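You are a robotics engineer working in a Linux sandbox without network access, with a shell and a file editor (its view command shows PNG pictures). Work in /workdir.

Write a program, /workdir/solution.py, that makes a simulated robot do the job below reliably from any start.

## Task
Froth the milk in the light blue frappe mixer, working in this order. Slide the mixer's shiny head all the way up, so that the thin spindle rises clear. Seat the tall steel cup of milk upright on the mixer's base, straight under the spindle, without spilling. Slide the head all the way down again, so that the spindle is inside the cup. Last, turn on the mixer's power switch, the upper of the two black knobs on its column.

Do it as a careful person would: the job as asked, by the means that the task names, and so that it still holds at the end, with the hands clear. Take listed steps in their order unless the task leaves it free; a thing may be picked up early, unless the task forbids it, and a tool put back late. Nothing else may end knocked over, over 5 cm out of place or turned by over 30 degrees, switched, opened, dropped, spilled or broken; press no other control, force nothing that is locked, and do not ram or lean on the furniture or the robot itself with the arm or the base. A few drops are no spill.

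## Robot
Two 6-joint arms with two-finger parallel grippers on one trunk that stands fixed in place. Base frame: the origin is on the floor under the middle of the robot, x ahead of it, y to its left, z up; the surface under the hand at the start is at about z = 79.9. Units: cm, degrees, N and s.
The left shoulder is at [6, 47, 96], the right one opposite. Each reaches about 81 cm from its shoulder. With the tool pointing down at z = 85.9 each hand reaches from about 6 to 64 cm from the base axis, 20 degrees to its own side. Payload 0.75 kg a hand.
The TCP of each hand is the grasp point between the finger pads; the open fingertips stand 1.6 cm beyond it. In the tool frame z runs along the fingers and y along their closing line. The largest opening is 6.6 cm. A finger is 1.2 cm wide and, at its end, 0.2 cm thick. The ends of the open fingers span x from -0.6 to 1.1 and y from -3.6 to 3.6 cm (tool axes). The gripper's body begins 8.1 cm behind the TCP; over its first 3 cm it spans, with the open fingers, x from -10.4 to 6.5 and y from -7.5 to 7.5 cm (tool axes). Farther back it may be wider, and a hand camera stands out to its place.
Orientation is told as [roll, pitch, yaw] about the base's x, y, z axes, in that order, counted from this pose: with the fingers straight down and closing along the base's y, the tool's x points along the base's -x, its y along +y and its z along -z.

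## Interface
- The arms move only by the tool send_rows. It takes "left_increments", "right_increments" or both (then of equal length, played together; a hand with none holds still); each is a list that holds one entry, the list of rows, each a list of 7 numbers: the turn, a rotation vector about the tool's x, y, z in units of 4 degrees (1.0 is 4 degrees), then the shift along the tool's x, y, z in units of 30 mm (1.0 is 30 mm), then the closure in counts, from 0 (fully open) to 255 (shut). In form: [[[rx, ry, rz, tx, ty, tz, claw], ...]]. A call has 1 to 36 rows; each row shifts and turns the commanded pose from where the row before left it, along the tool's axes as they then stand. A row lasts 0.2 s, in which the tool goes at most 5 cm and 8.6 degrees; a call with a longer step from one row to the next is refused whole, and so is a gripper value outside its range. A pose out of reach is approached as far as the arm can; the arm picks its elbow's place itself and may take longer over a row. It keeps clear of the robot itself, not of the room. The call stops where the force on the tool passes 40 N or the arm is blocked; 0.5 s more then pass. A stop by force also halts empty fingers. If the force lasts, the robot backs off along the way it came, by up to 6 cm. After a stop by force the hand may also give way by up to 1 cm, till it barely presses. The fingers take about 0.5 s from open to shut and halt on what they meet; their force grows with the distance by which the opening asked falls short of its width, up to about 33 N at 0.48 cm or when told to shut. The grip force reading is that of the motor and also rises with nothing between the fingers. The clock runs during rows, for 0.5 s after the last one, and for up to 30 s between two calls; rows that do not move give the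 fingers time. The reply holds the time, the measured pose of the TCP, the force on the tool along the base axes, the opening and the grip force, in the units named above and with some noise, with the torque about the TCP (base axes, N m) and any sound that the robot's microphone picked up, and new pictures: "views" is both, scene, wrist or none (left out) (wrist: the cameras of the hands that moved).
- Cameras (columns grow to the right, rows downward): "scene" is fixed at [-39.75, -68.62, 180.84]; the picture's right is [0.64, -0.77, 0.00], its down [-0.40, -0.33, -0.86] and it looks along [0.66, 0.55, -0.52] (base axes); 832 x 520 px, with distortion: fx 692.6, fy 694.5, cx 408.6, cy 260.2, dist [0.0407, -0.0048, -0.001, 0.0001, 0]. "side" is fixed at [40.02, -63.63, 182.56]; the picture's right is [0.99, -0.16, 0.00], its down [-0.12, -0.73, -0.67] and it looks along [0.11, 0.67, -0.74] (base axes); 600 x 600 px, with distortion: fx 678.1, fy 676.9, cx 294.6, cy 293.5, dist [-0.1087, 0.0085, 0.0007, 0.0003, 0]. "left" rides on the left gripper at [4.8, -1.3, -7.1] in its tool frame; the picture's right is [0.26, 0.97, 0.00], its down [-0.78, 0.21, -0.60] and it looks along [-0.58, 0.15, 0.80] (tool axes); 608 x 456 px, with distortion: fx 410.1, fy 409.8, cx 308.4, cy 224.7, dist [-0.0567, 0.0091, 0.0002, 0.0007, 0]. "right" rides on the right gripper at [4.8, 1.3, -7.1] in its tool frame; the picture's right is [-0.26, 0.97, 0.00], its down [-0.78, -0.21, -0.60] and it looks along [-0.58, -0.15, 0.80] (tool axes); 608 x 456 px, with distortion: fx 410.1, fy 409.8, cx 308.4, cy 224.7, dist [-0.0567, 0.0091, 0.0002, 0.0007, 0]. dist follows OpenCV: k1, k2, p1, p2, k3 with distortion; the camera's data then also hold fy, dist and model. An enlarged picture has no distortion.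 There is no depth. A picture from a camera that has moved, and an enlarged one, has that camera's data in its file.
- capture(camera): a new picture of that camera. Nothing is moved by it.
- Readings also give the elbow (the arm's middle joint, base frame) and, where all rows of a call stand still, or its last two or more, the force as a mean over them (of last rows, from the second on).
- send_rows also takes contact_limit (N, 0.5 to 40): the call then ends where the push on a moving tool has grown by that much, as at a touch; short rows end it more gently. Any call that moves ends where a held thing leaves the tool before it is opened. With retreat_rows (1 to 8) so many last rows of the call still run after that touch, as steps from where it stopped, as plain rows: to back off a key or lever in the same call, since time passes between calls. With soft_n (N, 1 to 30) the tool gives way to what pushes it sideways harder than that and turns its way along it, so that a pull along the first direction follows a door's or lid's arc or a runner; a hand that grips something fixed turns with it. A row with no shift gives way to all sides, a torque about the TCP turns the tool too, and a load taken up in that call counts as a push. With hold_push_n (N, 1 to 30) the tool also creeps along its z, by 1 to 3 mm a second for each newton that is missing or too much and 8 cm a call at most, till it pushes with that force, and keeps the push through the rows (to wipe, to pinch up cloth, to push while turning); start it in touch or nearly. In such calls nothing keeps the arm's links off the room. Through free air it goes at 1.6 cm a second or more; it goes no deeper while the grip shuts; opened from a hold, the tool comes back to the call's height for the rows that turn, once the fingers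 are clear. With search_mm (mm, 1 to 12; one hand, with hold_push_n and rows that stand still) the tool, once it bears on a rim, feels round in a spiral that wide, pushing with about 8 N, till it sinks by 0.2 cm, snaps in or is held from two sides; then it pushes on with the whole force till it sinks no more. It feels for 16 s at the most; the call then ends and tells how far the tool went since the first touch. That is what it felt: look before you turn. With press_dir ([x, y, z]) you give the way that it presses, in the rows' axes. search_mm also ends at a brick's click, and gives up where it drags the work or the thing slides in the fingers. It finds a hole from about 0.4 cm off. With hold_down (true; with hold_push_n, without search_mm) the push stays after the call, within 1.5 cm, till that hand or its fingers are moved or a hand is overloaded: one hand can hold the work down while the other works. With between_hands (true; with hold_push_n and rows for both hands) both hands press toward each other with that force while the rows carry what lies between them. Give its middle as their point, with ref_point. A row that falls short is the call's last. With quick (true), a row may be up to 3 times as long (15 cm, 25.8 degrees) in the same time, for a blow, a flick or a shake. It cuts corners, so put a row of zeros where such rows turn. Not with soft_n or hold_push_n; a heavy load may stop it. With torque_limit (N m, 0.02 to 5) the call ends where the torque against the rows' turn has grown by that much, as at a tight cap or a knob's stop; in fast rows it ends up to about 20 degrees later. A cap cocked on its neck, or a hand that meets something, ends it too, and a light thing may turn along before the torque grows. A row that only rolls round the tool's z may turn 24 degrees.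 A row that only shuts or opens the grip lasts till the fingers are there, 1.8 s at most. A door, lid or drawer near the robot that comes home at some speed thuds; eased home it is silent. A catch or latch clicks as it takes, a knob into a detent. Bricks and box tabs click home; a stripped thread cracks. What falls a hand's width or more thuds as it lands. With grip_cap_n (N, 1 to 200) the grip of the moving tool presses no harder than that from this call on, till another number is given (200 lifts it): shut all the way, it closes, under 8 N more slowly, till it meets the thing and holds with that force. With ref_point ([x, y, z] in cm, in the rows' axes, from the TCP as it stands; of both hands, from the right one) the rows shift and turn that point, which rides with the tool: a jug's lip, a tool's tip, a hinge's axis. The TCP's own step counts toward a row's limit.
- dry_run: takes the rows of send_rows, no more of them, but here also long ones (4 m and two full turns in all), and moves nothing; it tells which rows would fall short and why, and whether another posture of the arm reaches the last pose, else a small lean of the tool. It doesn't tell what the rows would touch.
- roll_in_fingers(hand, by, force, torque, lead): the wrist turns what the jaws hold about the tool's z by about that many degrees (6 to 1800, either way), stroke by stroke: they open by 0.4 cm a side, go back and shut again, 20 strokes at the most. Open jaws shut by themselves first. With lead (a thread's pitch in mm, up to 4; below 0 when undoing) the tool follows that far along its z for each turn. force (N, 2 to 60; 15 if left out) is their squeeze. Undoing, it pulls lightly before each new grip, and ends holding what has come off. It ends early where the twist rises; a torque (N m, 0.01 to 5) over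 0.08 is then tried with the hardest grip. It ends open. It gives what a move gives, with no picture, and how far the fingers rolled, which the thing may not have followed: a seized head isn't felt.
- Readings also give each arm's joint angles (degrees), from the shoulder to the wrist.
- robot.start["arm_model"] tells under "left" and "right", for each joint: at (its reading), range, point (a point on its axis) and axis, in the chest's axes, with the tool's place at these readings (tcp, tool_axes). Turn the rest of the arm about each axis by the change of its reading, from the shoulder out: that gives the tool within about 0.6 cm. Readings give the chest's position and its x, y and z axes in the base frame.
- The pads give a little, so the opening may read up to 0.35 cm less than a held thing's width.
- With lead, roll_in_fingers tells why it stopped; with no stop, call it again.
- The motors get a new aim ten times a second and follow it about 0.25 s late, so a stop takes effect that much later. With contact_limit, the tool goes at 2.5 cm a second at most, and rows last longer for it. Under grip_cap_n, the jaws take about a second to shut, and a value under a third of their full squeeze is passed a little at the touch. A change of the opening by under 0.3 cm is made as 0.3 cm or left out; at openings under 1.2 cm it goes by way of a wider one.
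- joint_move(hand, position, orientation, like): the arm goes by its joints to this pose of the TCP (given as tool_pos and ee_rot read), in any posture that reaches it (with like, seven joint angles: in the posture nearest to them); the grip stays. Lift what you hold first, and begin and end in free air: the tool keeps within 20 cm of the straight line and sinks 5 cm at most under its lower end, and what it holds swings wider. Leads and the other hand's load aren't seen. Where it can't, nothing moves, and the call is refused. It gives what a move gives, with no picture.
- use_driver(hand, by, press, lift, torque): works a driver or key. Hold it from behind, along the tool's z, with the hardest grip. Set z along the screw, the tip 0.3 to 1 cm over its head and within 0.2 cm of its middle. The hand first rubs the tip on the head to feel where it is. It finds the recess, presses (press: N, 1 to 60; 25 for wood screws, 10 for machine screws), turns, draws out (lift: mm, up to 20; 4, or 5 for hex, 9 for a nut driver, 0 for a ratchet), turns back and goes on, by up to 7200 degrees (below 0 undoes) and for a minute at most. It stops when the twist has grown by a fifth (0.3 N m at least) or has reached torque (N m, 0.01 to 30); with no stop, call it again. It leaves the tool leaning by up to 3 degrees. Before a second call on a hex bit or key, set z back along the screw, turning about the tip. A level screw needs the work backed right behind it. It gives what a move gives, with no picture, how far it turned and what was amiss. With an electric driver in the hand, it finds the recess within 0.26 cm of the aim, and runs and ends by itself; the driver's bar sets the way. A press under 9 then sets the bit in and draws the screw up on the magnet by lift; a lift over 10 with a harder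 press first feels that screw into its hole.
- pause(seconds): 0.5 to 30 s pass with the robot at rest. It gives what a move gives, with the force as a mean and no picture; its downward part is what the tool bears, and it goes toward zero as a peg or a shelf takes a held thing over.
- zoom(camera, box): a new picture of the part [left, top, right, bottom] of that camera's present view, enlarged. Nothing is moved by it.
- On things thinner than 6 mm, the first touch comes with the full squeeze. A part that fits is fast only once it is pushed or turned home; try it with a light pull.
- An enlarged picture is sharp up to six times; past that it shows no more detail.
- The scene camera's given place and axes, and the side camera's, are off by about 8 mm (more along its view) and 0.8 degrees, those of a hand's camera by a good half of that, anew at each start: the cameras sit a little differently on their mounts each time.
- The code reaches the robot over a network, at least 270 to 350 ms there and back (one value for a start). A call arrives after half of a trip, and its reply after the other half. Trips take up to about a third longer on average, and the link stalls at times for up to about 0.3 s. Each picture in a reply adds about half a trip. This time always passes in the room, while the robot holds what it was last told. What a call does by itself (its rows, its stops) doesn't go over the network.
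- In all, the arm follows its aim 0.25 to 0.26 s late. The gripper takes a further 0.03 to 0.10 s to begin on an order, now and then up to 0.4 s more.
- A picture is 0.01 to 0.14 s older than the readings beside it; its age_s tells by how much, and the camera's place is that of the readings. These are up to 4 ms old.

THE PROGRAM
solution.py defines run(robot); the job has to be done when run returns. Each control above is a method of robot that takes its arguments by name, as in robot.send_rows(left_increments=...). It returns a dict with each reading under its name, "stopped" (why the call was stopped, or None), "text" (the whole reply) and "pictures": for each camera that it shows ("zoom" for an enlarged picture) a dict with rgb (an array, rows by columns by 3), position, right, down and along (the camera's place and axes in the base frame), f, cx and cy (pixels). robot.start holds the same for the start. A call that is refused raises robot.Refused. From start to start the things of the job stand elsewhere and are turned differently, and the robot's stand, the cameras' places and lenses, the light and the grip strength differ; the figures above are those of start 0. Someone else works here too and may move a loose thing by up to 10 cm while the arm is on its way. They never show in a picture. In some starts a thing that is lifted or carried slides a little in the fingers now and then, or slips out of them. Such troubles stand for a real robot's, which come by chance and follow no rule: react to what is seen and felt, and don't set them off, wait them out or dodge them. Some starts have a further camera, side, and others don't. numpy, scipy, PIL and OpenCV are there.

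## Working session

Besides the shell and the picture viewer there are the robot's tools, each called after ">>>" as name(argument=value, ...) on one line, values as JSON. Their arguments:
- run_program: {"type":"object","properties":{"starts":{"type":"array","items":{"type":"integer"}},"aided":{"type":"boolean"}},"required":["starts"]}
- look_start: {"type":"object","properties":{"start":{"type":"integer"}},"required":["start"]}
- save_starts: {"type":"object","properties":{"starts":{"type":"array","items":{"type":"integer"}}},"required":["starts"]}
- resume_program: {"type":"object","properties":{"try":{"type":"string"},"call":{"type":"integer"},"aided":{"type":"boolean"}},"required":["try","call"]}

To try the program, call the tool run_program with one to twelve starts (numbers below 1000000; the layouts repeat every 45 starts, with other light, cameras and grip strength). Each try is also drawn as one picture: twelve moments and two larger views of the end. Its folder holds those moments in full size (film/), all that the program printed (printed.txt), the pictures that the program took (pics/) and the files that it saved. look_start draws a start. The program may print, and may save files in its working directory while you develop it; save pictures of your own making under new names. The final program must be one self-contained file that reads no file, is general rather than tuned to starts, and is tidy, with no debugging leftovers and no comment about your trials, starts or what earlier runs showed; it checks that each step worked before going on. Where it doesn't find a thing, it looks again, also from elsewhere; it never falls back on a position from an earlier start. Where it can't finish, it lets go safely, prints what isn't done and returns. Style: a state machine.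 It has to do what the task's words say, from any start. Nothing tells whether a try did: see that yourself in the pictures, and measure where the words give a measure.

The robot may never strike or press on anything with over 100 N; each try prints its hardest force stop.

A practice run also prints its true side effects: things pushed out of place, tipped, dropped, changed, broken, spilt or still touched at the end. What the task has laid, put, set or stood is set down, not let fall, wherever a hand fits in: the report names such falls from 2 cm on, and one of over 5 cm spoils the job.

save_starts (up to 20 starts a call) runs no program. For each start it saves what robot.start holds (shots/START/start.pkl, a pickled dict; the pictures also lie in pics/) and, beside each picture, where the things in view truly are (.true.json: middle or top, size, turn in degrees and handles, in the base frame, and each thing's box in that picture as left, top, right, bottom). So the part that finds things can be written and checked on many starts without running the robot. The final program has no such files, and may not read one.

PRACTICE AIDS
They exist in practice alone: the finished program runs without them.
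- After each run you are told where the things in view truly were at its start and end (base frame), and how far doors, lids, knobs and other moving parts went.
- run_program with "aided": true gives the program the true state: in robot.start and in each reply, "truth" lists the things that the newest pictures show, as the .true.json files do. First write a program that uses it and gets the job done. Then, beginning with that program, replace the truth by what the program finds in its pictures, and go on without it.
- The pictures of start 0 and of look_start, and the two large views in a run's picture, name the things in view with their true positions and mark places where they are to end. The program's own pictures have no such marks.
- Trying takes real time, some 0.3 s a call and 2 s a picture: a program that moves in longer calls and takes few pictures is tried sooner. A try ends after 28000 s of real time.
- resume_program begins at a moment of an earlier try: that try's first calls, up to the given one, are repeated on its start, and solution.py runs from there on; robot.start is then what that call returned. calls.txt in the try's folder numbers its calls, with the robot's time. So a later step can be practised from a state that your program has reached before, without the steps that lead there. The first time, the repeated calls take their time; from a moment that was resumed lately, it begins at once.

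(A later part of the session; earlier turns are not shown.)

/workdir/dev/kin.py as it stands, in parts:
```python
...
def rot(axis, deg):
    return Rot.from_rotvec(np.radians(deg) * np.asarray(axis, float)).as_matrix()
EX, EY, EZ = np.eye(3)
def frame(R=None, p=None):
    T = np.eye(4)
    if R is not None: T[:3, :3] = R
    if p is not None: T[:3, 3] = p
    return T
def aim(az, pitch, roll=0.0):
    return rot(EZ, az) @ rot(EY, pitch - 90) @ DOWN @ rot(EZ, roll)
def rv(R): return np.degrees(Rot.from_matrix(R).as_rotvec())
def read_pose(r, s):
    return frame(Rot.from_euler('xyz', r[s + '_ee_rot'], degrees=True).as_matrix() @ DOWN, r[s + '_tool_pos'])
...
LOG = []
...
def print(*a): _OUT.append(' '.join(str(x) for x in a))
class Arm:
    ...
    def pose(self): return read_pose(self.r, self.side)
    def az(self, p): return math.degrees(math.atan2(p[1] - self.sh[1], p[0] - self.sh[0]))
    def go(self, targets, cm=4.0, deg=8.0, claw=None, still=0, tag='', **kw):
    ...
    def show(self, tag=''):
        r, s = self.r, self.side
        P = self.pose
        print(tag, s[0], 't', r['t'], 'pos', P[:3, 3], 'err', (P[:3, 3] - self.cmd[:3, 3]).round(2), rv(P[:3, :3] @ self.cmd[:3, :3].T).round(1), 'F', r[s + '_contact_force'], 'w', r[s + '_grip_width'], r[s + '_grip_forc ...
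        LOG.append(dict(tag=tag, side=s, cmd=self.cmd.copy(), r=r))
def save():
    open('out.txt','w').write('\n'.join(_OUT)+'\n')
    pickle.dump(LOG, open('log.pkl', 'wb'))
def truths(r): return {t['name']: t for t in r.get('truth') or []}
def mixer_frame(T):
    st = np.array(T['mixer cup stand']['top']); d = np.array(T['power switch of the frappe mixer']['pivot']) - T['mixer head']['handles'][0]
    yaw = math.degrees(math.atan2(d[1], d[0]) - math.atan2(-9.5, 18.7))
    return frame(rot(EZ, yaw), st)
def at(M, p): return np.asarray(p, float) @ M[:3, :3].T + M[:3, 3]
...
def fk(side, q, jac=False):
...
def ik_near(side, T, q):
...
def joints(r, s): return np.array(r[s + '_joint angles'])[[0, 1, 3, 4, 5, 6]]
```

>>> run_program(starts=[13,18], aided=true)

```text
start 13: the program ran to its end; ended at 30 s after 14 calls; force stops 2, the hardest at 40 N; side effects: frappe head is still touched; picture: runs/009_start13/film.png
truly, at the start (base frame, cm): mixer head middle [70.3, -19.0, 107.7], slid to 12.0 (shut 0.0, open 12.0); tall mixer cup middle [47.3, 3.5, 86.5], turned 27.0 degrees; mixer cup stand top [69.3, -19.1, 83.8], turned -83.0 degrees; power switch of the frappe mixer middle [79.2, -27.5, 106.3], turned to 0.0 degrees (shut 0.0, open 90.0); juicer cover middle [51.3, 34.9, 118.2], turned to 0.0 degrees (shut 0.0, open 95.0); left squeezing drum middle [60.4, 43.3, 119.8], turned to -0.0 degrees (shut 0.0, open 360.0); white-lidded ginseng canister middle [29.4, 62.8, 89.0], turned -83.0 degrees; juicer start key middle [51.6, 32.2, 132.8], slid to -0.0 (shut 0.0, open 0.4); still water key middle [62.7, -53.1, 115.3], slid to -0.0 (shut 0.0, open 0.4); mixer rinse key middle [47.4, 76.5, 104.0], slid to -0.0 (shut 0.0, open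 0.4); right squeezing drum middle [62.0, 29.4, 119.8], turned to -0.0 degrees (shut 0.0, open 360.0); peel drawer middle [56.4, 45.9, 89.3], slid to 0.0 (shut 0.0, open 11.0); sparkling water key middle [63.9, -63.0, 115.3], slid to -0.0 (shut 0.0, open 0.4); power switch of the orange juicer middle [52.2, 21.2, 132.8], turned to 90.0 degrees (shut 0.0, open 90.0); powder door middle [47.6, 85.0, 123.9], turned to 0.0 degrees (shut 0.0, open 95.0)
truly, at the end (base frame, cm): mixer head middle [70.3, -19.0, 107.7], slid to 12.0 (shut 0.0, open 12.0); tall mixer cup middle [47.3, 3.5, 86.5], turned 27.0 degrees; mixer cup stand top [69.3, -19.1, 83.8], turned -83.0 degrees; power switch of the frappe mixer middle [79.2, -27.5, 106.3], turned to 0.0 degrees (shut 0.0, open 90.0); mixer spindle middle [69.3, -19.1, 91.7], turned to 0.0 degrees (shut 0.0, open 360.0); mixer speed knob middle [79.1, -27.0, 99.3], turned to 0.0 degrees (shut 0.0, open 90.0); juicer cover middle [51.3, 34.9, 118.2], turned to 0.0 degrees (shut 0.0, open 95.0); left squeezing drum middle [60.4, 43.3, 119.8], turned to -0.0 degrees (shut 0.0, open 360.0); white-lidded ginseng canister middle [29.4, 62.8, 89.0], turned -83.0 degrees; juicer start key middle [51.6, 32.2, 132.8], slid to -0.0 (shut 0.0, open 0.4); still water key middle [62.7, -53.1, 115.3], slid to -0.0 (shut 0.0, open 0.4); mixer rinse key middle [47.4, 76.5, 104.0], slid to -0.0 (shut 0.0, open 0.4); right squeezing drum middle [62.0, 29.4, 119.8], turned to -0.0 degrees (shut 0.0, open 360.0); peel drawer middle [56.4, 45.9, 89.3], slid to 0.0 (shut 0.0, open 11.0); power switch of the orange juicer middle [52.2, 21.2, 132.8], turned to 90.0 degrees (shut 0.0, open 90.0); powder door middle [47.6, 85.0, 123.9], turned to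 0.0 degrees (shut 0.0, open 95.0)
truly, parts that move: mixer head slides from 0 (shut) to 120 (open) mm: 120 at the start, 117.3 to 120 on the way, 120 at the end; power switch of the frappe mixer turns from 0 (shut) to 90 (open) degrees: 0 at the start, 0 to 0 on the way, 0 at the end; juicer cover turns from 0 (shut) to 95 (open) degrees: 0 at the start, 0 to 0 on the way, 0 at the end; left squeezing drum turns from 0 (shut) to 360 (open) degrees: -0 at the start, -0 to -0 on the way, -0 at the end; juicer start key slides from 0 (shut) to 4 (open) mm: -0 at the start, -0 to -0 on the way, -0 at the end; still water key slides from 0 (shut) to 4 (open) mm: -0 at the start, -0 to -0 on the way, -0 at the end; mixer rinse key slides from 0 (shut) to 4 (open) mm: -0 at the start, -0 to -0 on the way, -0 at the end; right squeezing drum turns from 0 (shut) to 360 (open) degrees: -0 at the start, -0 to -0 on the way, -0 at the end

start 18: the program ran to its end; ended at 41 s after 20 calls; force stops 2, the hardest at 40 N; side effects: frappe head is still touched; picture: runs/009_start18/film.png
truly, at the start (base frame, cm): mixer head middle [67.5, 35.8, 106.3], slid to 12.0 (shut 0.0, open 12.0); tall mixer cup middle [68.6, 52.6, 85.1], turned 135.0 degrees; mixer cup stand top [66.5, 35.7, 82.4], turned -83.0 degrees; power switch of the frappe mixer middle [76.5, 27.3, 104.9], turned to 0.0 degrees (shut 0.0, open 90.0); power switch of the orange juicer middle [49.3, 75.9, 131.4], turned to 90.0 degrees (shut 0.0, open 90.0); cream key middle [68.5, -51.2, 107.9], slid to -0.0 (shut 0.0, open 0.4); power switch of the cream whipper middle [66.3, -38.4, 99.4], turned to 90.0 degrees (shut 0.0, open 90.0); ham and cheese sandwich middle [47.7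, -67.3, 80.9]
truly, at the end (base frame, cm): mixer head middle [67.5, 35.8, 106.3], slid to 12.0 (shut 0.0, open 12.0); tall mixer cup middle [68.6, 52.6, 85.1], turned 135.0 degrees; mixer cup stand top [66.5, 35.7, 82.4], turned -83.0 degrees; power switch of the frappe mixer middle [76.5, 27.3, 104.9], turned to 0.0 degrees (shut 0.0, open 90.0); mixer spindle middle [66.5, 35.7, 90.3], turned to 0.0 degrees (shut 0.0, open 360.0); mixer speed knob middle [76.4, 27.8, 97.9], turned to 0.0 degrees (shut 0.0, open 90.0); still water key middle [60.1, 1.7, 113.9], slid to -0.0 (shut 0.0, open 0.4); cream key middle [68.5, -51.2, 107.9], slid to -0.0 (shut 0.0, open 0.4); power switch of the cream whipper middle [66.3, -38.4, 99.4], turned to 90.0 degrees (shut 0.0, open 90.0); sparkling water key middle [61.3, -8.2, 113.9], slid to -0.0 (shut 0.0, open 0.4); ham and cheese sandwich middle [47.7, -67.3, 80.9]
truly, parts that move: mixer head slides from 0 (shut) to 120 (open) mm: 120 at the start, 70.8 to 120 on the way, 120 at the end; power switch of the frappe mixer turns from 0 (shut) to 90 (open) degrees: 0 at the start, 0 to 0 on the way, 0 at the end; power switch of the orange juicer turns from 0 (shut) to 90 (open) degrees: 90 at the start, 90 to 90 on the way, 90 at the end; cream key slides from 0 (shut) to 4 (open) mm: -0 at the start, -0 to -0 on the way, -0 at the end; power switch of the cream whipper turns from 0 (shut) to 90 (open) degrees: 90 at the start, 90 to 90 on the way, 90 at the end; mixer spindle turns from 0 (shut) to 360 (open) degrees: 0 at the start, 0 to 0 on the way, 0 at the end; mixer speed knob turns from 0 (shut) to 90 (open) degrees: 0 at the start, 0 to 0 on the way, 0 at the end; still water key slides from 0 (shut) to 4 (open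) mm: -0 at the start, -0 to -0 on the way, -0 at the end
```

```bash
cd /workdir && for d in $(ls -d runs/*/ | tail -2); do echo $d; cut -c1-230 $d/out.txt | tail -n +4 | sed 's/ [rl] t [0-9.]*//; s/  */ /g'; done
```

```text
runs/009_start13/
shut pos [ 60.01 -20.08 108.13] err [-0.16 0.12 0.33] [-0.4 -0.7 0.1] F [-2.8, -1.6, 1.8] w 1.37 29.9 q [ 31 15 96 -110 16 24] H 12.0 
up1 p15 pos [ 60.03 -20.09 108.07] err [-0.14 0.11 -1.23] [-0.9 0.9 -0.1] F [-11.0, -4.1, -3.0] w 1.37 30.5 q [ 31 15 95 -100 15 14] H 12.0 
up2 p15 pos [ 60.07 -20.08 107.99] err [-0.1 0.12 -2.81] [-1.3 2.6 -0.1] F [-15.9, -7.4, -8.1] w 1.37 29.8 q [ 31 15 94 -89 14 3] H 12.0 
up3 p19 pos [ 60.04 -20.07 107.91] err [-0.13 0.13 -4.39] [-1.5 4.6 -0.7] F [-25.2, -17.6, -21.7] w 1.37 30.4 q [ 31 15 90 -56 17 -29] H 12.0 
up4 p22 pos [ 60.1 -20.11 108.15] err [0. 0. 0.] [0. 0. 0.] F [4.3, 5.0, 6.8] w 1.37 30.5 q [ 31 15 88 -51 19 -34] H 11.73 stopped in row 3 (right hand): the force on the tool passed its limit at 40 N (the reading
relax pos [ 60.11 -20.1 108.14] err [ 0.01 0.01 -0.01] [ 0. -0.1 0.1] F [3.6, 4.7, 5.5] w 1.37 30.5 q [ 31 15 88 -51 19 -33] H 11.74 
dn1 pos [ 60.13 -20.15 107.94] err [ 0.03 -0.04 1.79] [ 0.6 -1.9 0.3] F [6.7, 5.2, 10.1] w 1.37 30.4 q [ 31 15 90 -61 17 -24] H 11.95 
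dn2 pos [ 60.18 -20.16 107.92] err [ 0.08 -0.05 3.77] [ 1.3 -3.9 0.7] F [6.6, 6.2, 16.7] w 1.37 30.1 q [ 31 15 92 -72 15 -13] H 12.0 
dn3 pos [ 60.21 -20.16 107.98] err [ 0.11 -0.05 5.83] [ 1.8 -6. 0.8] F [5.1, 3.8, 23.4] w 1.37 30.2 q [ 31 15 93 -86 14 0] H 12.0 
dn4 pos [ 60.23 -20.14 108.05] err [ 0.13 -0.03 7.9 ] [ 2.4 -7.9 1. ] F [1.8, -1.9, 29.9] w 1.37 30.4 q [ 31 15 94 -98 15 13] H 12.0 
dn5 pos [ 60.23 -19.98 108.06] err [0. 0. 0.] [0. 0. 0.] F [-4.0, 0.4, -0.1] w 1.37 29.8 q [ 31 15 95 -110 16 25] H 12.0 stopped in row 6 (right hand): the force on the tool passed its limit at 40 N (the reading
runs/009_start18/
shut pos [ 57.26 34.71 106.52] err [-0.11 0.11 0.12] [-0.7 0.2 0.3] F [-7.6, 3.0, 2.0] w 1.63 23.3 q [ 8 3 115 128 20 -44] H 12.0 
up1 p15 pos [ 57.31 34.73 106.57] err [-0.06 0.13 -1.33] [-1.2 2.1 0.5] F [-7.8, 4.2, -6.8] w 1.62 23.0 q [ 8 2 114 122 18 -36] H 12.0 
up2 p27 pos [ 57.42 34.65 107.19] err [ 0.05 0.05 -2.21] [-1.3 3.1 1.1] F [-2.5, -3.4, -16.7] w 1.84 22.9 q [ 8 2 105 47 18 40] H 12.0 
up3 p30 pos [ 57.37 34.53 107.36] err [ 0. -0.07 -3.54] [-0.6 4.4 0.7] F [-7.6, -2.4, -25.1] w 1.96 23.5 q [ 9 3 100 32 25 54] H 11.99 
up4 p32 pos [ 57.33 34.46 108.61] err [-0.04 -0.14 -3.79] [-0.7 5.1 0.7] F [-11.3, -0.6, -28.5] w 2.01 23.0 q [ 9 3 97 26 30 60] H 10.83 
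up5 p32 pos [ 57.36 34.46 109.74] err [-0.01 -0.14 -4.16] [-0.4 5.5 0.7] F [-18.6, 1.1, -29.8] w 2.02 22.7 q [ 9 3 94 23 33 64] H 9.71 
up6 p33 pos [ 57.36 34.44 111.2 ] err [-0.01 -0.16 -4.2 ] [-0.4 5.9 0.5] F [-20.8, 1.6, -30.9] w 2.06 22.9 q [ 9 3 91 21 37 66] H 8.27 
up7 p33 pos [ 57.44 34.41 112.33] err [0. 0. 0.] [0. 0. 0.] F [7.2, 0.4, 10.7] w 2.01 23.0 q [ 9 3 89 21 39 68] H 7.08 stopped in row 4 (left hand): the force on the tool passed its limit at 40 N (the readings
relax pos [ 57.44 34.41 112.32] err [ 0. 0. -0.01] [-0.1 0.2 0.1] F [4.4, 0.5, 6.6] w 1.99 22.9 q [ 9 3 89 21 39 68] H 7.09 
dn1 pos [ 57.43 34.43 111.83] err [-0.01 0.02 1.5 ] [-1.1 -1.5 0.7] F [5.6, -1.5, 15.4] w 1.93 22.9 q [ 9 2 92 23 35 67] H 7.51 
dn2 pos [ 57.42 34.47 110.36] err [-0.02 0.06 2.03] [-1.4 -2.1 0.9] F [4.8, -0.8, 14.5] w 1.92 23.6 q [ 9 2 95 25 31 64] H 8.96 
dn3 pos [ 57.43 34.48 108.63] err [-0.01 0.07 2.3 ] [-1.5 -2.2 0.9] F [0.0, -0.4, 15.4] w 1.91 22.6 q [ 9 3 98 28 28 61] H 10.69 
dn4 pos [ 57.55 34.54 107.21] err [0.11 0.13 2.88] [-1.7 -2.9 0.9] F [0.5, 2.1, 19.4] w 1.88 23.2 q [ 9 4 100 32 25 57] H 12.0 
dn5 pos [ 57.8 34.54 106.98] err [0.36 0.13 4.65] [-2.2 -5. 1.2] F [1.2, 1.6, 27.8] w 1.81 23.4 q [ 9 4 102 37 22 52] H 12.0 
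dn6 pos [ 57.98 34.59 106.78] err [0.54 0.18 6.45] [-2.8 -7. 1.7] F [-0.9, 3.7, 35.0] w 1.78 22.8 q [ 9 4 103 42 19 46] H 12.0 
dn7 pos [ 58.29 34.7 106.47] err [0.85 0.29 8.14] [-3.4 -9.1 2.3] F [-0.3, 2.1, 37.8] w 1.71 23.0 q [ 9 4 105 51 16 38] H 12.0 
dn8 pos [ 58.41 34.73 106.44] err [0. 0. 0.] [0. 0. 0.] F [-0.2, 1.0, -0.8] w 1.57 23.2 q [ 9 4 105 54 15 36] H 12.0 stopped in row 3 (left hand): the force on the tool passed its limit at 40 N (the readings
```

```bash
cd /workdir && python3 an1.py runs/009_start13 | cut -d k -f1 | egrep '^(up[123] |dn[1-4])'; python3 an1.py runs/009_start18 | cut -d k -f1 | egrep '^(up[1-6] |dn[1-7] )'; cat > an3.py <<'E'
import sys; sys.path.insert(0,'dev')
from kin import *
from builtins import print
np.set_printoptions(suppress=True,linewidth=200,precision=2)
X=[];Y=[]
for d in sys.argv[1:]:
  L=pickle.load(open(d+'/log.pkl','rb'))
  for e in L[1:]:
    s=e['side']; r=e['r']
    if r['stopped']: break
    q=joints(r,s); P=read_pose(r,s); q=ik_near(s,P,q)
    qc=ik_near(s,e['cmd'],q); J=fk(s,q,True)
    X.append(np.radians(qc-q)); Y.append(-J.T@np.r_[r.get(s+'_mean force',r[s+'_contact_force']),r[s+'_ft_torque']])
X=np.array(X);Y=np.array(Y)
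A=np.c_[X,np.ones(len(X))]
K=np.linalg.lstsq(A,Y,rcond=None)[0]
print(K.T,(Y-A@K).std(0),len(X))
E
python3 an3.py runs/006_start13 runs/008* runs/009*
```

```text
up1 p15 dq [-0.32 -0.63 -0.81  0.64 -0.56 -0.52] tau [ 0.38  0.12  2.89  0.24  0.31 -0.01] 
up2 p15 dq [-0.23 -1.51 -1.47 -0.12 -0.28 -0.24] tau [ 0.13  2.75  6.47  0.61  0.55 -0.04] 
up3 p19 dq [-0.37 -2.3  -2.21 -0.16 -0.81 -1.15] tau [-2.19  9.15 14.64  1.4   4.25  0.01] 
dn1 dq [ 0.1   1.14  0.6   0.72  0.33 -0.18] tau [ 0.51 -4.85 -5.8  -0.46 -1.06  0.13] 
dn2 dq [ 0.24  2.46  1.25  1.45  0.65 -0.29] tau [ 1.06 -8.92 -9.11 -0.83 -1.12  0.07] 
dn3 dq [ 0.19  3.91  1.82  3.08  0.38 -1.26] tau [  0.21 -13.38 -11.98  -1.22   0.07   0.  ] 
dn4 dq [ 0.21  5.51  2.33  3.28  0.27 -0.96] tau [ -1.18 -18.01 -14.15  -1.45   1.41  -0.03] 
up1 p15 dq [ 0.13 -0.8  -0.75  0.01 -0.01 -1.55] tau [-0.98  2.3   4.27  0.04 -0.61  0.4 ] 
up2 p27 dq [ 0.01 -1.54 -1.04  0.03  0.2  -2.1 ] tau [1.33 8.14 7.53 0.03 1.76 0.62] 
up3 p30 dq [-0.05 -2.29 -1.9  -0.48  0.19 -1.02] tau [ 1.58 11.88 12.1  -0.37  3.74  0.54] 
up4 p32 dq [-0.08 -2.31 -2.02 -0.22 -0.27 -1.5 ] tau [ 1.11 13.1  14.22 -0.54  4.76  0.61] 
up5 p32 dq [-0.13 -2.4  -2.35  0.05 -0.3  -1.59] tau [ 1.29 12.54 15.76 -0.55  5.91  0.6 ] 
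up6 p33 dq [-0.07 -2.35 -2.27 -0.03 -0.89 -1.62] tau [ 1.34 12.54 16.35 -0.57  6.45  0.62] 
dn1 dq [ 0.02  0.94  0.73 -0.12  0.21 -1.02] tau [-0.1  -6.94 -7.54  1.08 -2.69  0.41] 
dn2 dq [ 0.06  1.44  0.75 -0.3   0.39 -1.  ] tau [-0.36 -6.71 -7.1   1.02 -2.46  0.42] 
dn3 dq [ 0.12  1.68  0.92 -0.31  0.05 -1.13] tau [ 0.11 -7.98 -6.84  1.14 -1.95  0.42] 
dn4 dq [ 0.23  2.07  1.18 -0.59  0.04 -0.87] tau [ -1.22 -10.05  -8.59   1.17  -2.57   0.46] 
dn5 dq [ 0.2   3.24  1.96 -0.72  0.41 -1.04] tau [ -0.99 -14.53 -12.64   1.56  -3.59   0.44] 
dn6 dq [ 0.2   4.67  2.52 -0.82  0.67 -1.35] tau [ -1.76 -18.73 -15.56   1.73  -4.15   0.42] 
dn7 dq [ 0.22  5.97  3.01 -1.45  1.19 -1.18] tau [ -1.06 -20.17 -16.96   1.94  -3.71   0.5 ] 
[[-63.52  -7.79  31.69  12.71  11.8    8.03   0.42]
 [ 25.17 150.55  81.33 102.72 -24.17  75.63   0.66]
 [133.79  39.72 272.96 105.23 -16.59  56.49   0.36]
 [  4.54  11.88  -6.32   4.91  46.95   7.68   0.35]
 [162.29 -50.88  48.47 160.54  99.16 141.41   0.67]
 [ -0.43  -2.91   2.05  13.58  -9.58  12.37  -0.11]] [0.74 1.27 1.16 0.56 1.17 0.13] 62
```

```bash
cd /workdir && cat > dev/e6.py <<'E'
def run(robot):
    np.set_printoptions(suppress=True, linewidth=200)
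    T = truths(robot.start); M = mixer_frame(T)
    LOG.append(dict(tag='start', r=robot.start, M=M))
    h = at(M, [-9.0, 0, 24])
    a = Arm(robot, 'right' if h[1] < 8 else 'left'); az = a.az(h); rad = aim(az, 0)[:, 2]
    try:
        R = aim(az, 45, 0); a.go(frame(R, h - 25 * aim(az, 0)[:, 2]), views='wrist', tag='look0')
        p0 = 30
        R = aim(az, p0, -90)
        a.go(frame(R, h - 12 * R[:, 2]), tag='pre15')
        for name, claw, dp in (('A', 0, 1.0), ('B', 255, 0.0), ('C', 255, 1.0)):
            a.go(frame(R, h), cm=2, tag='at')
            a.go([], claw=claw, still=3, tag='shut', views='wrist')
            p = h + [0, 0, 0 if claw else 2.5]
            for i in range(1, 12):
                f = np.array(a.r[a.side + '_contact_force'])
                p = p + [0, 0, 1.5] + rad * (f @ rad) * 0.02
                a.go(frame(aim(az, p0 + dp * i, -90), p), cm=0.5, still=2, tag=name + 'up%d' % i, views='wrist')
                if a.r['stopped']: break
            a.go(a.pose, tag='relax')
            a.go(frame(R, h - [0, 0, 3 if claw else 6]), cm=0.7, still=2, tag='dn', views='wrist')
    finally:
        save()
E
cat dev/kin.py dev/e6.py > solution.py; cat > an4.py <<'E'
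import sys; sys.path.insert(0,'dev')
from kin import *
from builtins import print
np.set_printoptions(suppress=True,linewidth=200,precision=1)
L=pickle.load(open(sys.argv[1]+'/log.pkl','rb'))
for e in L[int(sys.argv[2]):]:
    s=e['side']; r=e['r']; q=joints(r,s); P=read_pose(r,s)
    q=ik_near(s,P,q); qc=ik_near(s,e['cmd'],q)
    print(e['tag'],'z %.1f'%P[2,3],'q',q[[1,2,4]],'dq',(qc-q)[[1,2,4]],'F',np.array(r.get(s+'_mean force',r[s+'_contact_force'])).round(0),'w',r[s+'_grip_width'],'H',truths(r).get('mixer head',{}).get('now'),'STOP' if r['stopped'] else '')
E
```

```text
(no output)
```

>>> run_program(starts=[18], aided=true)

```text
start 18: the program ran to its end; ended at 102 s after 45 calls; force stops 2, the hardest at 40 N; side effects: frappe head is still touched; picture: runs/010_start18/film.png
truly, at the start (base frame, cm): mixer head middle [67.5, 35.8, 106.3], slid to 12.0 (shut 0.0, open 12.0); tall mixer cup middle [68.6, 52.6, 85.1], turned 135.0 degrees; mixer cup stand top [66.5, 35.7, 82.4], turned -83.0 degrees; power switch of the frappe mixer middle [76.5, 27.3, 104.9], turned to 0.0 degrees (shut 0.0, open 90.0); power switch of the orange juicer middle [49.3, 75.9, 131.4], turned to 90.0 degrees (shut 0.0, open 90.0); cream key middle [68.5, -51.2, 107.9], slid to -0.0 (shut 0.0, open 0.4); power switch of the cream whipper middle [66.3, -38.4, 99.4], turned to 90.0 degrees (shut 0.0, open 90.0); ham and cheese sandwich middle [47.7, -67.3, 80.9]
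truly, at the end (base frame, cm): mixer head middle [67.5, 35.8, 106.3], slid to 12.0 (shut 0.0, open 12.0); tall mixer cup middle [68.6, 52.6, 85.1], turned 135.0 degrees; mixer cup stand top [66.5, 35.7, 82.4], turned -83.0 degrees; power switch of the frappe mixer middle [76.5, 27.3, 104.9], turned to 0.0 degrees (shut 0.0, open 90.0); mixer spindle middle [66.5, 35.7, 90.3], turned to 0.0 degrees (shut 0.0, open 360.0); still water key middle [60.1, 1.7, 113.9], slid to -0.0 (shut 0.0, open 0.4); cream key middle [68.5, -51.2, 107.9], slid to -0.0 (shut 0.0, open 0.4); power switch of the cream whipper middle [66.3, -38.4, 99.4], turned to 90.0 degrees (shut 0.0, open 90.0); sparkling water key middle [61.3, -8.2, 113.9], slid to -0.0 (shut 0.0, open 0.4); ham and cheese sandwich middle [47.7, -67.3, 80.9]
truly, parts that move: mixer head slides from 0 (shut) to 120 (open) mm: 120 at the start, 27.4 to 120 on the way, 120 at the end; power switch of the frappe mixer turns from 0 (shut) to 90 (open) degrees: 0 at the start, 0 to 0 on the way, 0 at the end; power switch of the orange juicer turns from 0 (shut) to 90 (open) degrees: 90 at the start, 90 to 90 on the way, 90 at the end; cream key slides from 0 (shut) to 4 (open) mm: -0 at the start, -0 to -0 on the way, -0 at the end; power switch of the cream whipper turns from 0 (shut) to 90 (open) degrees: 90 at the start, 90 to 90 on the way, 90 at the end; mixer spindle turns from 0 (shut) to 360 (open) degrees: 0 at the start, 0 to 0 on the way, 0 at the end; mixer speed knob turns from 0 (shut) to 90 (open) degrees: 0 at the start, 0 to 0 on the way, 0 at the end; still water key slides from 0 (shut) to 4 (open) mm: -0 at the start, -0 to -0 on the way, -0 at the end
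```

```bash
cd /workdir && python3 an4.py $(ls -d runs/*/ | tail -1) 3 | sed 's/  */ /g'
```

```text
at z 106.0 q [ 2.1 106.4 12.3] dq [ 0.3 -0.6 -0.4] F [-14. 2. -2.] w 6.6 H 12.0 
shut z 106.0 q [ 2.2 106.2 12.4] dq [ 0.2 -0.5 -0.5] F [-14. 3. -2.] w 6.6 H 12.0 
Aup1 z 108.5 q [ 1.9 100.2 21.1] dq [-1.7 -0.3 -0.3] F [ 2. 0. -7.] w 6.6 H 12.0 
Aup2 z 109.9 q [ 1.8 97.1 25.3] dq [-1.6 -0.7 0. ] F [ -1. 1. -10.] w 6.6 H 12.0 
Aup3 z 111.5 q [ 1.8 93.7 29.5] dq [-1.6 -0.6 0.3] F [ -0. 1. -10.] w 6.6 H 12.0 
Aup4 z 113.3 q [ 1.8 89.6 34.5] dq [-1.3 -0.4 -0.2] F [-3. 1. -9.] w 6.6 H 12.0 
Aup5 z 115.2 q [ 1.8 85.8 38.8] dq [-1. -0.4 -0.1] F [-5. 2. -9.] w 6.6 H 12.0 
Aup6 z 117.0 q [ 1.8 82. 43.2] dq [-0.5 -0.6 0.1] F [ -9. 3. -10.] w 6.6 H 12.0 
Aup7 z 119.0 q [ 1.8 77.8 48. ] dq [ 0.1 -0.5 -0.2] F [-14. 4. -11.] w 6.6 H 12.0 
Aup8 z 120.6 q [ 2.6 73.2 52.8] dq [-0. -0.2 -0.3] F [-15. 4. -12.] w 6.6 H 12.0 
Aup9 z 122.1 q [ 3.4 68.7 57.2] dq [ 0. -0.4 0.1] F [-16. 5. -14.] w 6.6 H 12.0 
Aup10 z 123.7 q [ 4.5 63.7 62. ] dq [ 0.1 -0.5 0.2] F [-17. 4. -15.] w 6.6 H 12.0 
Aup11 z 125.3 q [ 6.2 57.5 67.6] dq [-0. -0.1 -0.2] F [-17. 5. -17.] w 6.6 H 12.0 
relax z 125.2 q [ 6.3 57.3 68.2] dq [-0.1 0.2 -0.6] F [-17. 4. -17.] w 6.6 H 12.0 
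dn z 103.8 q [ 4.7 110.7 0.5] dq [2.2 1.7 0.2] F [ 5. -1. 22.] w 6.61 H 12.0 
at z 104.4 q [ 4. 106.3 12.1] dq [-1.6 -0.5 -0.2] F [ -1. 0. -10.] w 6.6 H 12.0 
shut z 106.7 q [ 3. 104.9 11.4] dq [-0.6 0.9 0.5] F [17. -3. 1.] w 1.54 H 12.0 
Bup1 z 106.7 q [ 3.2 103.3 14.9] dq [-0.9 -0.5 0. ] F [ -3. -0. -11.] w 1.54 H 12.0 
Bup2 z 106.7 q [ 3.5 101.8 18. ] dq [-1.9 -1. -0.4] F [ -4. -0. -20.] w 1.56 H 12.0 
Bup3 z 106.8 q [ 3.5 100.5 21. ] dq [-2.7 -1.7 -0.6] F [ -8. 2. -27.] w 1.62 H 11.97 
Bup4 z 107.6 q [ 3.5 98.5 24.1] dq [-3.3 -1.8 -0.9] F [ -8. 3. -30.] w 1.63 H 11.25 
Bup5 z 108.4 q [ 3.5 96.4 27.1] dq [-3.9 -1.9 -1.2] F [-10. 4. -32.] w 1.66 H 10.43 
Bup6 z 109.3 q [ 3.6 94.2 30. ] dq [-4.5 -1.9 -1.4] F [ -9. 3. -33.] w 1.66 H 9.51 
Bup7 z 110.3 q [ 3.5 91.9 33. ] dq [-4.8 -2.1 -1.5] F [ -8. 2. -34.] w 1.68 H 8.46 
Bup8 z 111.6 q [ 3.4 89.4 35.8] dq [-4.9 -2.3 -1.5] F [ -9. 2. -36.] w 1.68 H 7.22 
Bup9 z 111.9 q [ 3.5 88.7 36.4] dq [ 0. -0. 0.] F [ 5. -0. 9.] w 1.63 H 6.82 STOP
relax z 111.9 q [ 3.5 88.7 36.4] dq [ 0. -0. 0.] F [ 7. -2. 9.] w 1.63 H 6.82 
dn z 106.6 q [ 2.6 107.8 5.3] dq [1.8 1.6 1. ] F [17. -2. 21.] w 1.51 H 12.0 
at z 106.8 q [ 2.4 105.9 10.2] dq [-0.1 -0.1 1.7] F [13. -5. -4.] w 1.57 H 12.0 
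shut z 106.8 q [ 2.4 105.9 10.2] dq [-0.1 -0.1 1.7] F [14. -4. -5.] w 1.54 H 12.0 
Cup1 z 106.8 q [ 2.8 103.3 15.6] dq [-0.6 -1. 0.8] F [ 2. 0. -13.] w 1.6 H 12.0 
Cup2 z 106.8 q [ 3.4 100.9 20.3] dq [-1.5 -1.7 0.6] F [ -5. 3. -21.] w 1.66 H 12.0 
Cup3 z 107.2 q [ 3.7 98.5 24.6] dq [-2.2 -2.2 0.6] F [ -2. 2. -28.] w 1.73 H 11.59 
Cup4 z 108.5 q [ 3.6 95.4 29.2] dq [-2.3 -2.4 0.5] F [ -5. 4. -29.] w 1.76 H 10.38 
Cup5 z 110.1 q [ 3.6 91.8 33.9] dq [-2.2 -2.3 0.2] F [ -8. 4. -30.] w 1.76 H 8.79 
Cup6 z 111.6 q [ 3.6 88.5 38.1] dq [-2.1 -2.5 0.4] F [ -8. 3. -29.] w 1.78 H 7.44 
Cup7 z 113.2 q [ 3.9 84.5 42.9] dq [-2. -2.3 0.1] F [-12. 4. -33.] w 1.8 H 5.85 
Cup8 z 114.7 q [ 4.1 80.7 47.4] dq [-1.9 -2.5 0.1] F [-14. 4. -35.] w 1.84 H 4.55 
Cup9 z 116.2 q [ 4.7 76.5 52. ] dq [-1.9 -2.5 0.1] F [-15. 4. -33.] w 1.86 H 3.22 
Cup10 z 116.8 q [ 5. 74.9 53.7] dq [ 0. -0. 0.] F [ 9. -3. 12.] w 1.84 H 2.74 STOP
relax z 116.8 q [ 5. 74.9 53.7] dq [ 0. -0. 0.] F [11. -3. 13.] w 1.81 H 2.74 
dn z 107.0 q [ 1.3 108.5 5.8] dq [3. 0.8 0.5] F [-11. 4. 21.] w 1.63 H 12.0 
```

```bash
cd /workdir && python3 - <<'E'
s=open('dev/kin.py').read()
s=s.replace("'H', truths(r)","'C', [truths(r).get('tall mixer cup', {}).get(k) for k in ('centre','tilt','yaw')], 'H', truths(r)")
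open('dev/kin.py','w').write(s)
E
cat > dev/e7.py <<'E'
def run(robot):
    np.set_printoptions(suppress=True, linewidth=200)
    T = truths(robot.start); M = mixer_frame(T); yaw = rv(M[:3, :3])[2]
    LOG.append(dict(tag='start', r=robot.start, M=M))
    h = at(M, [-9.0, 0, 24])
    a = Arm(robot, 'right' if h[1] < 8 else 'left'); az = a.az(h); rad = aim(az, 0)[:, 2]
    sg = 1 if a.side == 'right' else -1
    try:
        R = aim(az, 45, 0); a.go(frame(R, h - 25 * aim(az, 0)[:, 2]), views='wrist', tag='look0')
        def P(beta, dz): return frame(rot(M[:3, 1], beta) @ aim(az - sg * 22, 0, -90 * sg), h + [0, 0, dz])
        R = P(15, 0)[:3, :3]
        a.go(frame(R, h - 10 * R[:, 2]), tag='pre', views='wrist')
        a.go(frame(R, h), cm=2, tag='at')
        a.go([], claw=255, still=3, tag='shut', views='wrist')
        for dz in (2, 4, 6, 9, 12, 14, 16, 17):
            a.go(P(15 - 3.0 * dz, dz), cm=0.5, still=2, tag='up%d' % dz, views='wrist')
            if a.r['stopped']: break
        a.go(frame(a.pose[:3, :3], a.pose[:3, 3]), tag='relax')
        a.go([], claw=90, still=3, tag='open')
        a.go(frame(a.cmd[:3, :3], a.cmd[:3, 3] - 10 * rad), tag='back', views='wrist')
        R = aim(az, 45, 0); a.go(frame(R, h - 25 * aim(az, 0)[:, 2]), views='wrist', tag='look0')
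        c = T['tall mixer cup']; hd = -rot(EZ, c['yaw'])[:, 0]; c = np.array(c['centre']) - 1.65 * hd; c[2] = M[2, 3] + 8.5
        az = a.az(c); fw = aim(az, 0)[:, 2]; lf = aim(az, 0)[:, 1]
        sd = -1 if hd @ lf > 0 else 1
        a.go(frame(aim(az, 80), c - 14 * fw + [0, 0, 12]), views='wrist', tag='lookcup')
        R = aim(az, 42); g = c + sd * 3.3 * lf + 0.6 * fw - [0, 0, 0.9]
        a.go(frame(R, g + [0, 0, 7]), claw=140, views='both', tag='over')
        a.go(frame(R, g), cm=1, views='both', tag='in')
        a.go([], claw=255, still=3, tag='shut', views='both')
        a.go(frame(R, g + [0, 0, 7]), cm=1, views='both', tag='lift')
        from_scene(robot, c)
        a.go([], still=25, views='both', tag='wait')
        a.go(frame(R, g + [0, 0, 7] - 10 * lf), cm=1.5, views='both', tag='carry')
        a.go(frame(R, g - [0, 0, 0.5] - 10 * lf), cm=0.7, views='both', tag='down')
        a.go([], claw=150, still=3, tag='open', views='both')
        a.go(frame(R, g + [0, 0, 9] - 10 * lf), cm=1.5, views='both', tag='out')
    finally:
        save()
def from_scene(robot, X, r=11):
    for cam in ('scene', 'side'):
        p = robot.start['pictures'][cam]; d = X - p['position']; z = d @ p['along']
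        u, v, k = p['cx'] + p['f'] * (d @ p['right']) / z, p['cy'] + p['f'] * (d @ p['down']) / z, r * p['f'] / z
        H, W = p['rgb'].shape[:2]
        robot.zoom(camera=cam, box=[max(0, int(u - k)), max(0, int(v - k)), min(W, int(u + k)), min(H, int(v + k))])
E
cat dev/kin.py dev/e7.py > solution.py
```

```text
(no output)
```

>>> run_program(starts=[13,33], aided=true)

```text
start 13: the program ran to its end; ended at 57 s after 24 calls; force stops 1, the hardest at 40 N; side effects: none; picture: runs/011_start13/film.png
truly, at the start (base frame, cm): mixer head middle [70.3, -19.0, 107.7], slid to 12.0 (shut 0.0, open 12.0); tall mixer cup middle [47.3, 3.5, 86.5], turned 27.0 degrees; mixer cup stand top [69.3, -19.1, 83.8], turned -83.0 degrees; power switch of the frappe mixer middle [79.2, -27.5, 106.3], turned to 0.0 degrees (shut 0.0, open 90.0); juicer cover middle [51.3, 34.9, 118.2], turned to 0.0 degrees (shut 0.0, open 95.0); left squeezing drum middle [60.4, 43.3, 119.8], turned to -0.0 degrees (shut 0.0, open 360.0); white-lidded ginseng canister middle [29.4, 62.8, 89.0], turned -83.0 degrees; juicer start key middle [51.6, 32.2, 132.8], slid to -0.0 (shut 0.0, open 0.4); still water key middle [62.7, -53.1, 115.3], slid to -0.0 (shut 0.0, open 0.4); mixer rinse key middle [47.4, 76.5, 104.0], slid to -0.0 (shut 0.0, open 0.4); right squeezing drum middle [62.0, 29.4, 119.8], turned to -0.0 degrees (shut 0.0, open 360.0); peel drawer middle [56.4, 45.9, 89.3], slid to 0.0 (shut 0.0, open 11.0); sparkling water key middle [63.9, -63.0, 115.3], slid to -0.0 (shut 0.0, open 0.4); power switch of the orange juicer middle [52.2, 21.2, 132.8], turned to 90.0 degrees (shut 0.0, open 90.0); powder door middle [47.6, 85.0, 123.9], turned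 to 0.0 degrees (shut 0.0, open 95.0)
truly, at the end (base frame, cm): mixer head middle [70.3, -19.0, 112.2], slid to 7.52 (shut 0.0, open 12.0); tall mixer cup middle [55.3, -1.1, 86.5], turned 2.0 degrees; mixer cup stand top [69.3, -19.1, 83.8], turned -83.0 degrees; power switch of the frappe mixer middle [79.2, -27.5, 106.3], turned to 0.0 degrees (shut 0.0, open 90.0); mixer spindle middle [69.3, -19.1, 96.2], turned to 0.0 degrees (shut 0.0, open 360.0); juicer cover middle [51.3, 34.9, 118.2], turned to 0.0 degrees (shut 0.0, open 95.0); mixer speed knob middle [79.1, -27.0, 99.3], turned to 0.0 degrees (shut 0.0, open 90.0); left squeezing drum middle [60.4, 43.3, 119.8], turned to -0.0 degrees (shut 0.0, open 360.0); white-lidded ginseng canister middle [29.4, 62.8, 89.0], turned -83.0 degrees; juicer start key middle [51.6, 32.2, 132.8], slid to -0.0 (shut 0.0, open 0.4); mixer rinse key middle [47.4, 76.5, 104.0], slid to -0.0 (shut 0.0, open 0.4); right squeezing drum middle [62.0, 29.4, 119.8], turned to -0.0 degrees (shut 0.0, open 360.0); peel drawer middle [56.4, 45.9, 89.3], slid to 0.0 (shut 0.0, open 11.0); power switch of the orange juicer middle [52.2, 21.2, 132.8], turned to 90.0 degrees (shut 0.0, open 90.0); top tool drawer middle [45.2, 10.3, 61.6], slid to 0.0 (shut 0.0, open 52.0); powder door middle [47.6, 85.0, 123.9], turned to 0.0 degrees (shut 0.0, open 95.0)
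truly, parts that move: mixer head slides from 0 (shut) to 120 (open) mm: 120 at the start, 75.2 to 120 on the way, 75.2 at the end; power switch of the frappe mixer turns from 0 (shut) to 90 (open) degrees: 0 at the start, 0 to 0 on the way, 0 at the end; juicer cover turns from 0 (shut) to 95 (open) degrees: 0 at the start, 0 to 0 on the way, 0 at the end; left squeezing drum turns from 0 (shut) to 360 (open) degrees: -0 at the start, -0 to -0 on the way, -0 at the end; juicer start key slides from 0 (shut) to 4 (open) mm: -0 at the start, -0 to -0 on the way, -0 at the end; still water key slides from 0 (shut) to 4 (open) mm: -0 at the start, -0 to -0 on the way, -0 at the end; mixer rinse key slides from 0 (shut) to 4 (open) mm: -0 at the start, -0 to -0 on the way, -0 at the end; right squeezing drum turns from 0 (shut) to 360 (open) degrees: -0 at the start, -0 to -0 on the way, -0 at the end

start 33: the program ran to its end; ended at 63 s after 27 calls; force stops 1, the hardest at 40 N; side effects: mixer cup tipped; spilled 89 ml or g; something was spilt; picture: runs/011_start33/film.png
truly, at the start (base frame, cm): mixer head middle [66.9, 35.7, 107.5], slid to 12.0 (shut 0.0, open 12.0); tall mixer cup middle [57.0, 52.5, 86.4], turned 74.0 degrees; mixer cup stand top [65.9, 35.6, 83.6], turned -84.0 degrees; power switch of the frappe mixer middle [75.7, 27.1, 106.2], turned to 0.0 degrees (shut 0.0, open 90.0); cream key middle [66.4, -51.3, 109.2], slid to -0.0 (shut 0.0, open 0.4); power switch of the cream whipper middle [64.4, -38.4, 100.6], turned to 90.0 degrees (shut 0.0, open 90.0); power switch of the orange juicer middle [49.4, 76.2, 132.6], turned to 90.0 degrees (shut 0.0, open 90.0); ham and cheese sandwich middle [45.4, -67.0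, 82.2]; cream well lid middle [73.4, -44.0, 122.2], turned to -0.0 degrees (shut 0.0, open 88.0); mixer spindle middle [65.9, 35.6, 91.6], turned to 0.0 degrees (shut 0.0, open 360.0)
truly, at the end (base frame, cm): mixer head middle [66.9, 35.7, 119.5], slid to 0.01 (shut 0.0, open 12.0); tall mixer cup middle [67.7, 52.2, 84.5], turned -174.0 degrees; mixer cup stand top [65.9, 35.6, 83.6], turned -84.0 degrees; power switch of the frappe mixer middle [75.7, 27.1, 106.2], turned to 0.0 degrees (shut 0.0, open 90.0); mixer spindle middle [65.9, 35.6, 103.6], turned to 0.0 degrees (shut 0.0, open 360.0); cream key middle [66.4, -51.3, 109.2], slid to -0.0 (shut 0.0, open 0.4); power switch of the cream whipper middle [64.4, -38.4, 100.6], turned to 90.0 degrees (shut 0.0, open 90.0); ham and cheese sandwich middle [45.4, -67.0, 82.2]; cream well lid middle [73.4, -44.0, 122.2], turned to -0.0 degrees (shut 0.0, open 88.0); top tool drawer middle [42.2, 65.4, 61.4], slid to 0.0 (shut 0.0, open 52.0)
truly, parts that move: mixer head slides from 0 (shut) to 120 (open) mm: 120 at the start, 0 to 120 on the way, 0.1 at the end; power switch of the frappe mixer turns from 0 (shut) to 90 (open) degrees: 0 at the start, 0 to 0 on the way, 0 at the end; cream key slides from 0 (shut) to 4 (open) mm: -0 at the start, -0 to -0 on the way, -0 at the end; power switch of the cream whipper turns from 0 (shut) to 90 (open) degrees: 90 at the start, 90 to 90 on the way, 90 at the end; power switch of the orange juicer turns from 0 (shut) to 90 (open) degrees: 90 at the start, 90 to 90 on the way, 90 at the end; cream well lid turns from 0 (shut) to 88 (open) degrees: -0 at the start, -0 to -0 on the way, -0 at the end; mixer spindle turns from 0 (shut) to 360 (open) degrees: 0 at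 the start, 0 to 0 on the way, 0 at the end; mixer speed knob turns from 0 (shut) to 90 (open) degrees: 0 at the start, 0 to 0 on the way, 0 at the end
```

```bash
cd /workdir && for d in $(ls -d runs/*/ | tail -2); do echo $d; cut -c1-260 $d/out.txt | tail -n +4 | sed 's/ [rl] t [0-9.]*//; s/  */ /g; s/pos \[[^]]*\]//; s/\] \[[^]]*\] F/] F/; s/C .None, None, None.//'; done
```

```text
runs/011_start13/
shut  err [-0.1 -0.11 0.34] F [-2.8, -0.8, 4.3] w 1.37 30.0 q [ 36 18 91 -93 31 10] C [[47.3, 3.5, 86.5], 0, 27.0] H 12.0 
up2  err [-0.05 -0.01 -1.7 ] F [-12.1, -5.3, -2.3] w 1.41 30.2 q [ 36 18 93 -102 32 20] C [[47.3, 3.5, 86.5], 0, 27.0] H 12.0 
up4  err [-0.03 0.12 -3.47] F [-22.5, -8.8, -8.8] w 1.41 29.8 q [ 36 19 94 -111 35 28] C [[47.3, 3.5, 86.5], 0, 27.0] H 11.76 
up6  err [ 0.05 0.27 -3.68] F [-27.5, -10.4, -11.8] w 1.37 29.9 q [ 37 19 94 -119 38 35] C [[47.3, 3.5, 86.5], 0, 27.0] H 9.93 
up9  err [0. 0. 0.] F [-4.0, -0.8, -1.2] w 1.37 29.9 q [ 36 20 94 -130 44 44] C [[47.3, 3.5, 86.5], 0, 27.0] H 7.52 stopped in row 8 (right hand): the force on the tool passed its limit at 40 N (the readin
relax  err [0. 0. 0.] F [-3.2, -1.1, -1.3] w 1.37 30.1 q [ 36 20 94 -130 44 44] C [[47.3, 3.5, 86.5], 0, 27.0] H 7.52 
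open  err [ 0. -0.01 -0.04] F [-3.7, -3.0, -2.4] w 4.26 0.0 q [ 36 20 94 -130 44 44] C [[47.3, 3.5, 86.5], 0, 27.0] H 7.52 
back  err [ 0.17 0.17 -0.62] F [13.2, 8.9, -0.6] w 4.26 0.0 q [ 40 4 117 -131 50 49] C [[47.3, 3.5, 86.5], 0, 27.0] H 7.52 
look0  err [0.16 0.26 0.07] F [11.3, 7.5, 3.6] w 4.26 0.0 q [ 26 -27 124 0 38 0] C [[47.3, 3.5, 86.5], 0, 27.0] H 7.52 
lookcup  err [ 0.06 -0.33 0.36] F [-14.8, -18.6, -10.4] w 4.26 0.1 q [50 28 53 0 88 0] C [[47.3, 3.5, 86.5], 0, 27.0] H 7.52 
over  err [-0.03 -0.24 0.33] F [-13.6, -12.7, -1.2] w 2.96 0.1 q [46 37 61 5 35 -7] C [[47.3, 3.5, 86.5], 0, 27.0] H 7.52 
in  err [ 0.28 -0.02 1.07] F [3.7, 4.2, 6.7] w 2.96 0.1 q [46 41 67 6 24 -9] C [[47.3, 3.5, 86.5], 0, 27.0] H 7.52 
shut  err [0.26 0.1 1.19] F [2.6, 1.3, 6.0] w 0.27 30.2 q [46 41 67 6 23 -8] C [[47.8, 5.6, 87.0], 6, 3.0] H 7.52 
lift  err [-0.12 -0.2 -3.45] F [-1.5, -2.3, -12.6] w 0.27 29.2 q [47 40 62 4 34 -6] C [[47.1, 4.9, 89.4], 6, 4.0] H 7.52 
wait  err [-0.1 -0.17 -3.38] F [-1.4, -1.8, -13.0] w 0.27 30.1 q [47 40 62 4 34 -6] C [[47.2, 5.0, 89.4], 6, 4.0] H 7.52 
carry  err [-0.29 0.05 -0.33] F [-25.8, -17.3, -8.0] w 0.23 30.0 q [ 36 41 54 16 39 -23] C [[55.0, -1.3, 91.9], 3, 4.0] H 7.52 
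down  err [0.2 0.38 2.06] F [4.6, 3.6, 10.3] w 0.23 29.1 q [ 36 44 61 22 28 -30] C [[55.6, -1.1, 86.8], 3, 4.0] H 7.52 
open  err [0.08 0.38 1.07] F [3.3, 3.5, 5.0] w 2.74 0.1 q [ 36 45 61 23 28 -30] C [[55.3, -0.9, 86.5], 0, 4.0] H 7.52 
out  err [-0.16 0.22 -2.67] F [-3.4, -1.7, -8.2] w 2.74 0.1 q [ 36 43 51 16 42 -22] C [[55.3, -1.1, 86.5], 0, 2.0] H 7.52 
runs/011_start33/
shut  err [-0.18 -0.06 -0.2 ] F [-11.0, 4.9, 0.4] w 1.12 32.8 q [ 26 4 111 -101 33 22] C [[57.0, 52.5, 86.4], 0, 74.0] H 12.0 
up2  err [-0.13 -0.05 -2.25] F [-15.9, 3.0, -4.8] w 1.12 32.6 q [ 26 5 113 -108 36 29] C [[57.0, 52.5, 86.4], 0, 74.0] H 12.0 
up4  err [-0.08 -0. -3.08] F [-16.9, 5.5, -10.9] w 1.09 33.2 q [ 26 5 114 -116 39 36] C [[57.0, 52.5, 86.4], 0, 74.0] H 10.78 
up6  err [ 0.07 0.01 -2.97] F [-18.3, 3.7, -10.8] w 1.09 33.1 q [ 26 5 114 -123 43 41] C [[57.0, 52.5, 86.4], 0, 74.0] H 8.63 
up9  err [ 0.18 0.1 -3.29] F [-27.0, 9.6, -15.7] w 1.05 33.3 q [ 26 6 114 -132 49 48] C [[57.0, 52.5, 86.4], 0, 74.0] H 5.95 
up12  err [ 0.35 0.16 -3.11] F [-28.2, 10.8, -16.9] w 1.05 32.7 q [ 25 7 112 -140 56 53] C [[57.0, 52.5, 86.4], 0, 74.0] H 2.81 
up14  err [ 0.45 0.18 -3. ] F [-28.2, 11.0, -17.1] w 1.05 32.6 q [ 24 8 110 -144 60 55] C [[57.0, 52.5, 86.4], 0, 74.0] H 0.76 
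up16  err [0. 0. 0.] F [5.7, -2.1, -0.8] w 1.02 32.5 q [ 24 8 109 -146 62 56] C [[57.0, 52.5, 86.4], 0, 74.0] H 0.0 stopped in row 4 (left hand): the force on the tool passed its limit at 40 N (the reading
relax  err [0. 0. 0.] F [5.7, -2.8, -1.1] w 0.99 33.0 q [ 24 8 109 -146 62 56] C [[57.0, 52.5, 86.4], 0, 74.0] H 0.01 
open  err [ 0.01 -0.01 -0.03] F [1.3, -0.7, -1.2] w 4.28 0.1 q [ 24 8 109 -146 62 56] C [[57.0, 52.5, 86.4], 0, 74.0] H 0.01 
back  err [ 0.35 -0.11 -0.38] F [11.9, -4.4, -1.5] w 4.28 0.2 q [ 28 -8 129 -144 66 55] C [[57.0, 52.5, 86.4], 0, 74.0] H 0.01 
look0  err [-0.07 -0.03 0.21] F [9.2, -3.4, 4.8] w 4.28 0.1 q [ 14 -45 134 0 45 0] C [[57.0, 52.5, 86.4], 0, 74.0] H 0.01 
lookcup  err [-0.42 -0.3 0.17] F [-12.2, -2.6, -6.7] w 4.28 0.0 q [-8 -4 98 1 75 -1] C [[57.0, 52.5, 86.4], 0, 74.0] H 0.01 
over  err [-0.18 -0.28 0.54] F [1.8, 0.6, 5.0] w 2.99 0.0 q [-13 9 106 16 18 -19] C [[57.0, 52.5, 86.4], 0, 74.0] H 0.01 
in  err [ 0.05 -0.18 0.64] F [0.2, 3.0, 3.6] w 2.99 0.1 q [-13 16 111 45 6 -48] C [[57.0, 52.5, 86.4], 0, 74.0] H 0.01 
shut  err [ 0.06 -0.16 0.6 ] F [0.9, 3.3, 4.9] w 0.92 32.9 q [-13 16 112 48 6 -51] C [[57.4, 51.9, 86.6], 3, 77.0] H 0.01 
lift  err [-0.46 -0.26 -2.4 ] F [1.4, 0.3, -12.7] w 0.71 33.3 q [-13 11 107 16 17 -18] C [[57.4, 51.5, 91.0], 8, 84.0] H 0.01 
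wait  err [-0.46 -0.26 -2.38] F [1.5, 0.5, -12.6] w 0.71 32.9 q [-13 11 107 16 17 -18] C [[57.4, 51.5, 91.0], 8, 84.0] H 0.01 
carry  err [-0.49 0.01 -1.45] F [-4.7, 2.2, -8.0] w 0.71 33.2 q [ 2 11 106 -22 18 28] C [[58.9, 42.3, 91.8], 7, 85.0] H 0.01 
down  err [ 0.62 -0.12 4. ] F [-10.3, -1.9, 22.0] w 0.71 32.7 q [ 2 14 110 -60 8 68] C [[60.8, 42.2, 90.3], 14, 85.0] H 0.01 
open  err [ 0.57 -0.01 3.48] F [-10.7, -0.9, 15.0] w 2.69 0.1 q [ 2 14 110 -58 8 66] C [[60.6, 42.1, 90.3], 15, 86.0] H 0.01 
out  err [-0.25 -0.1 -1.69] F [3.2, 0.7, -8.1] w 2.72 0.0 q [ 2 10 104 -19 22 25] C [[62.0, 52.4, 86.8], 88, -177.0] H 0.01 
```

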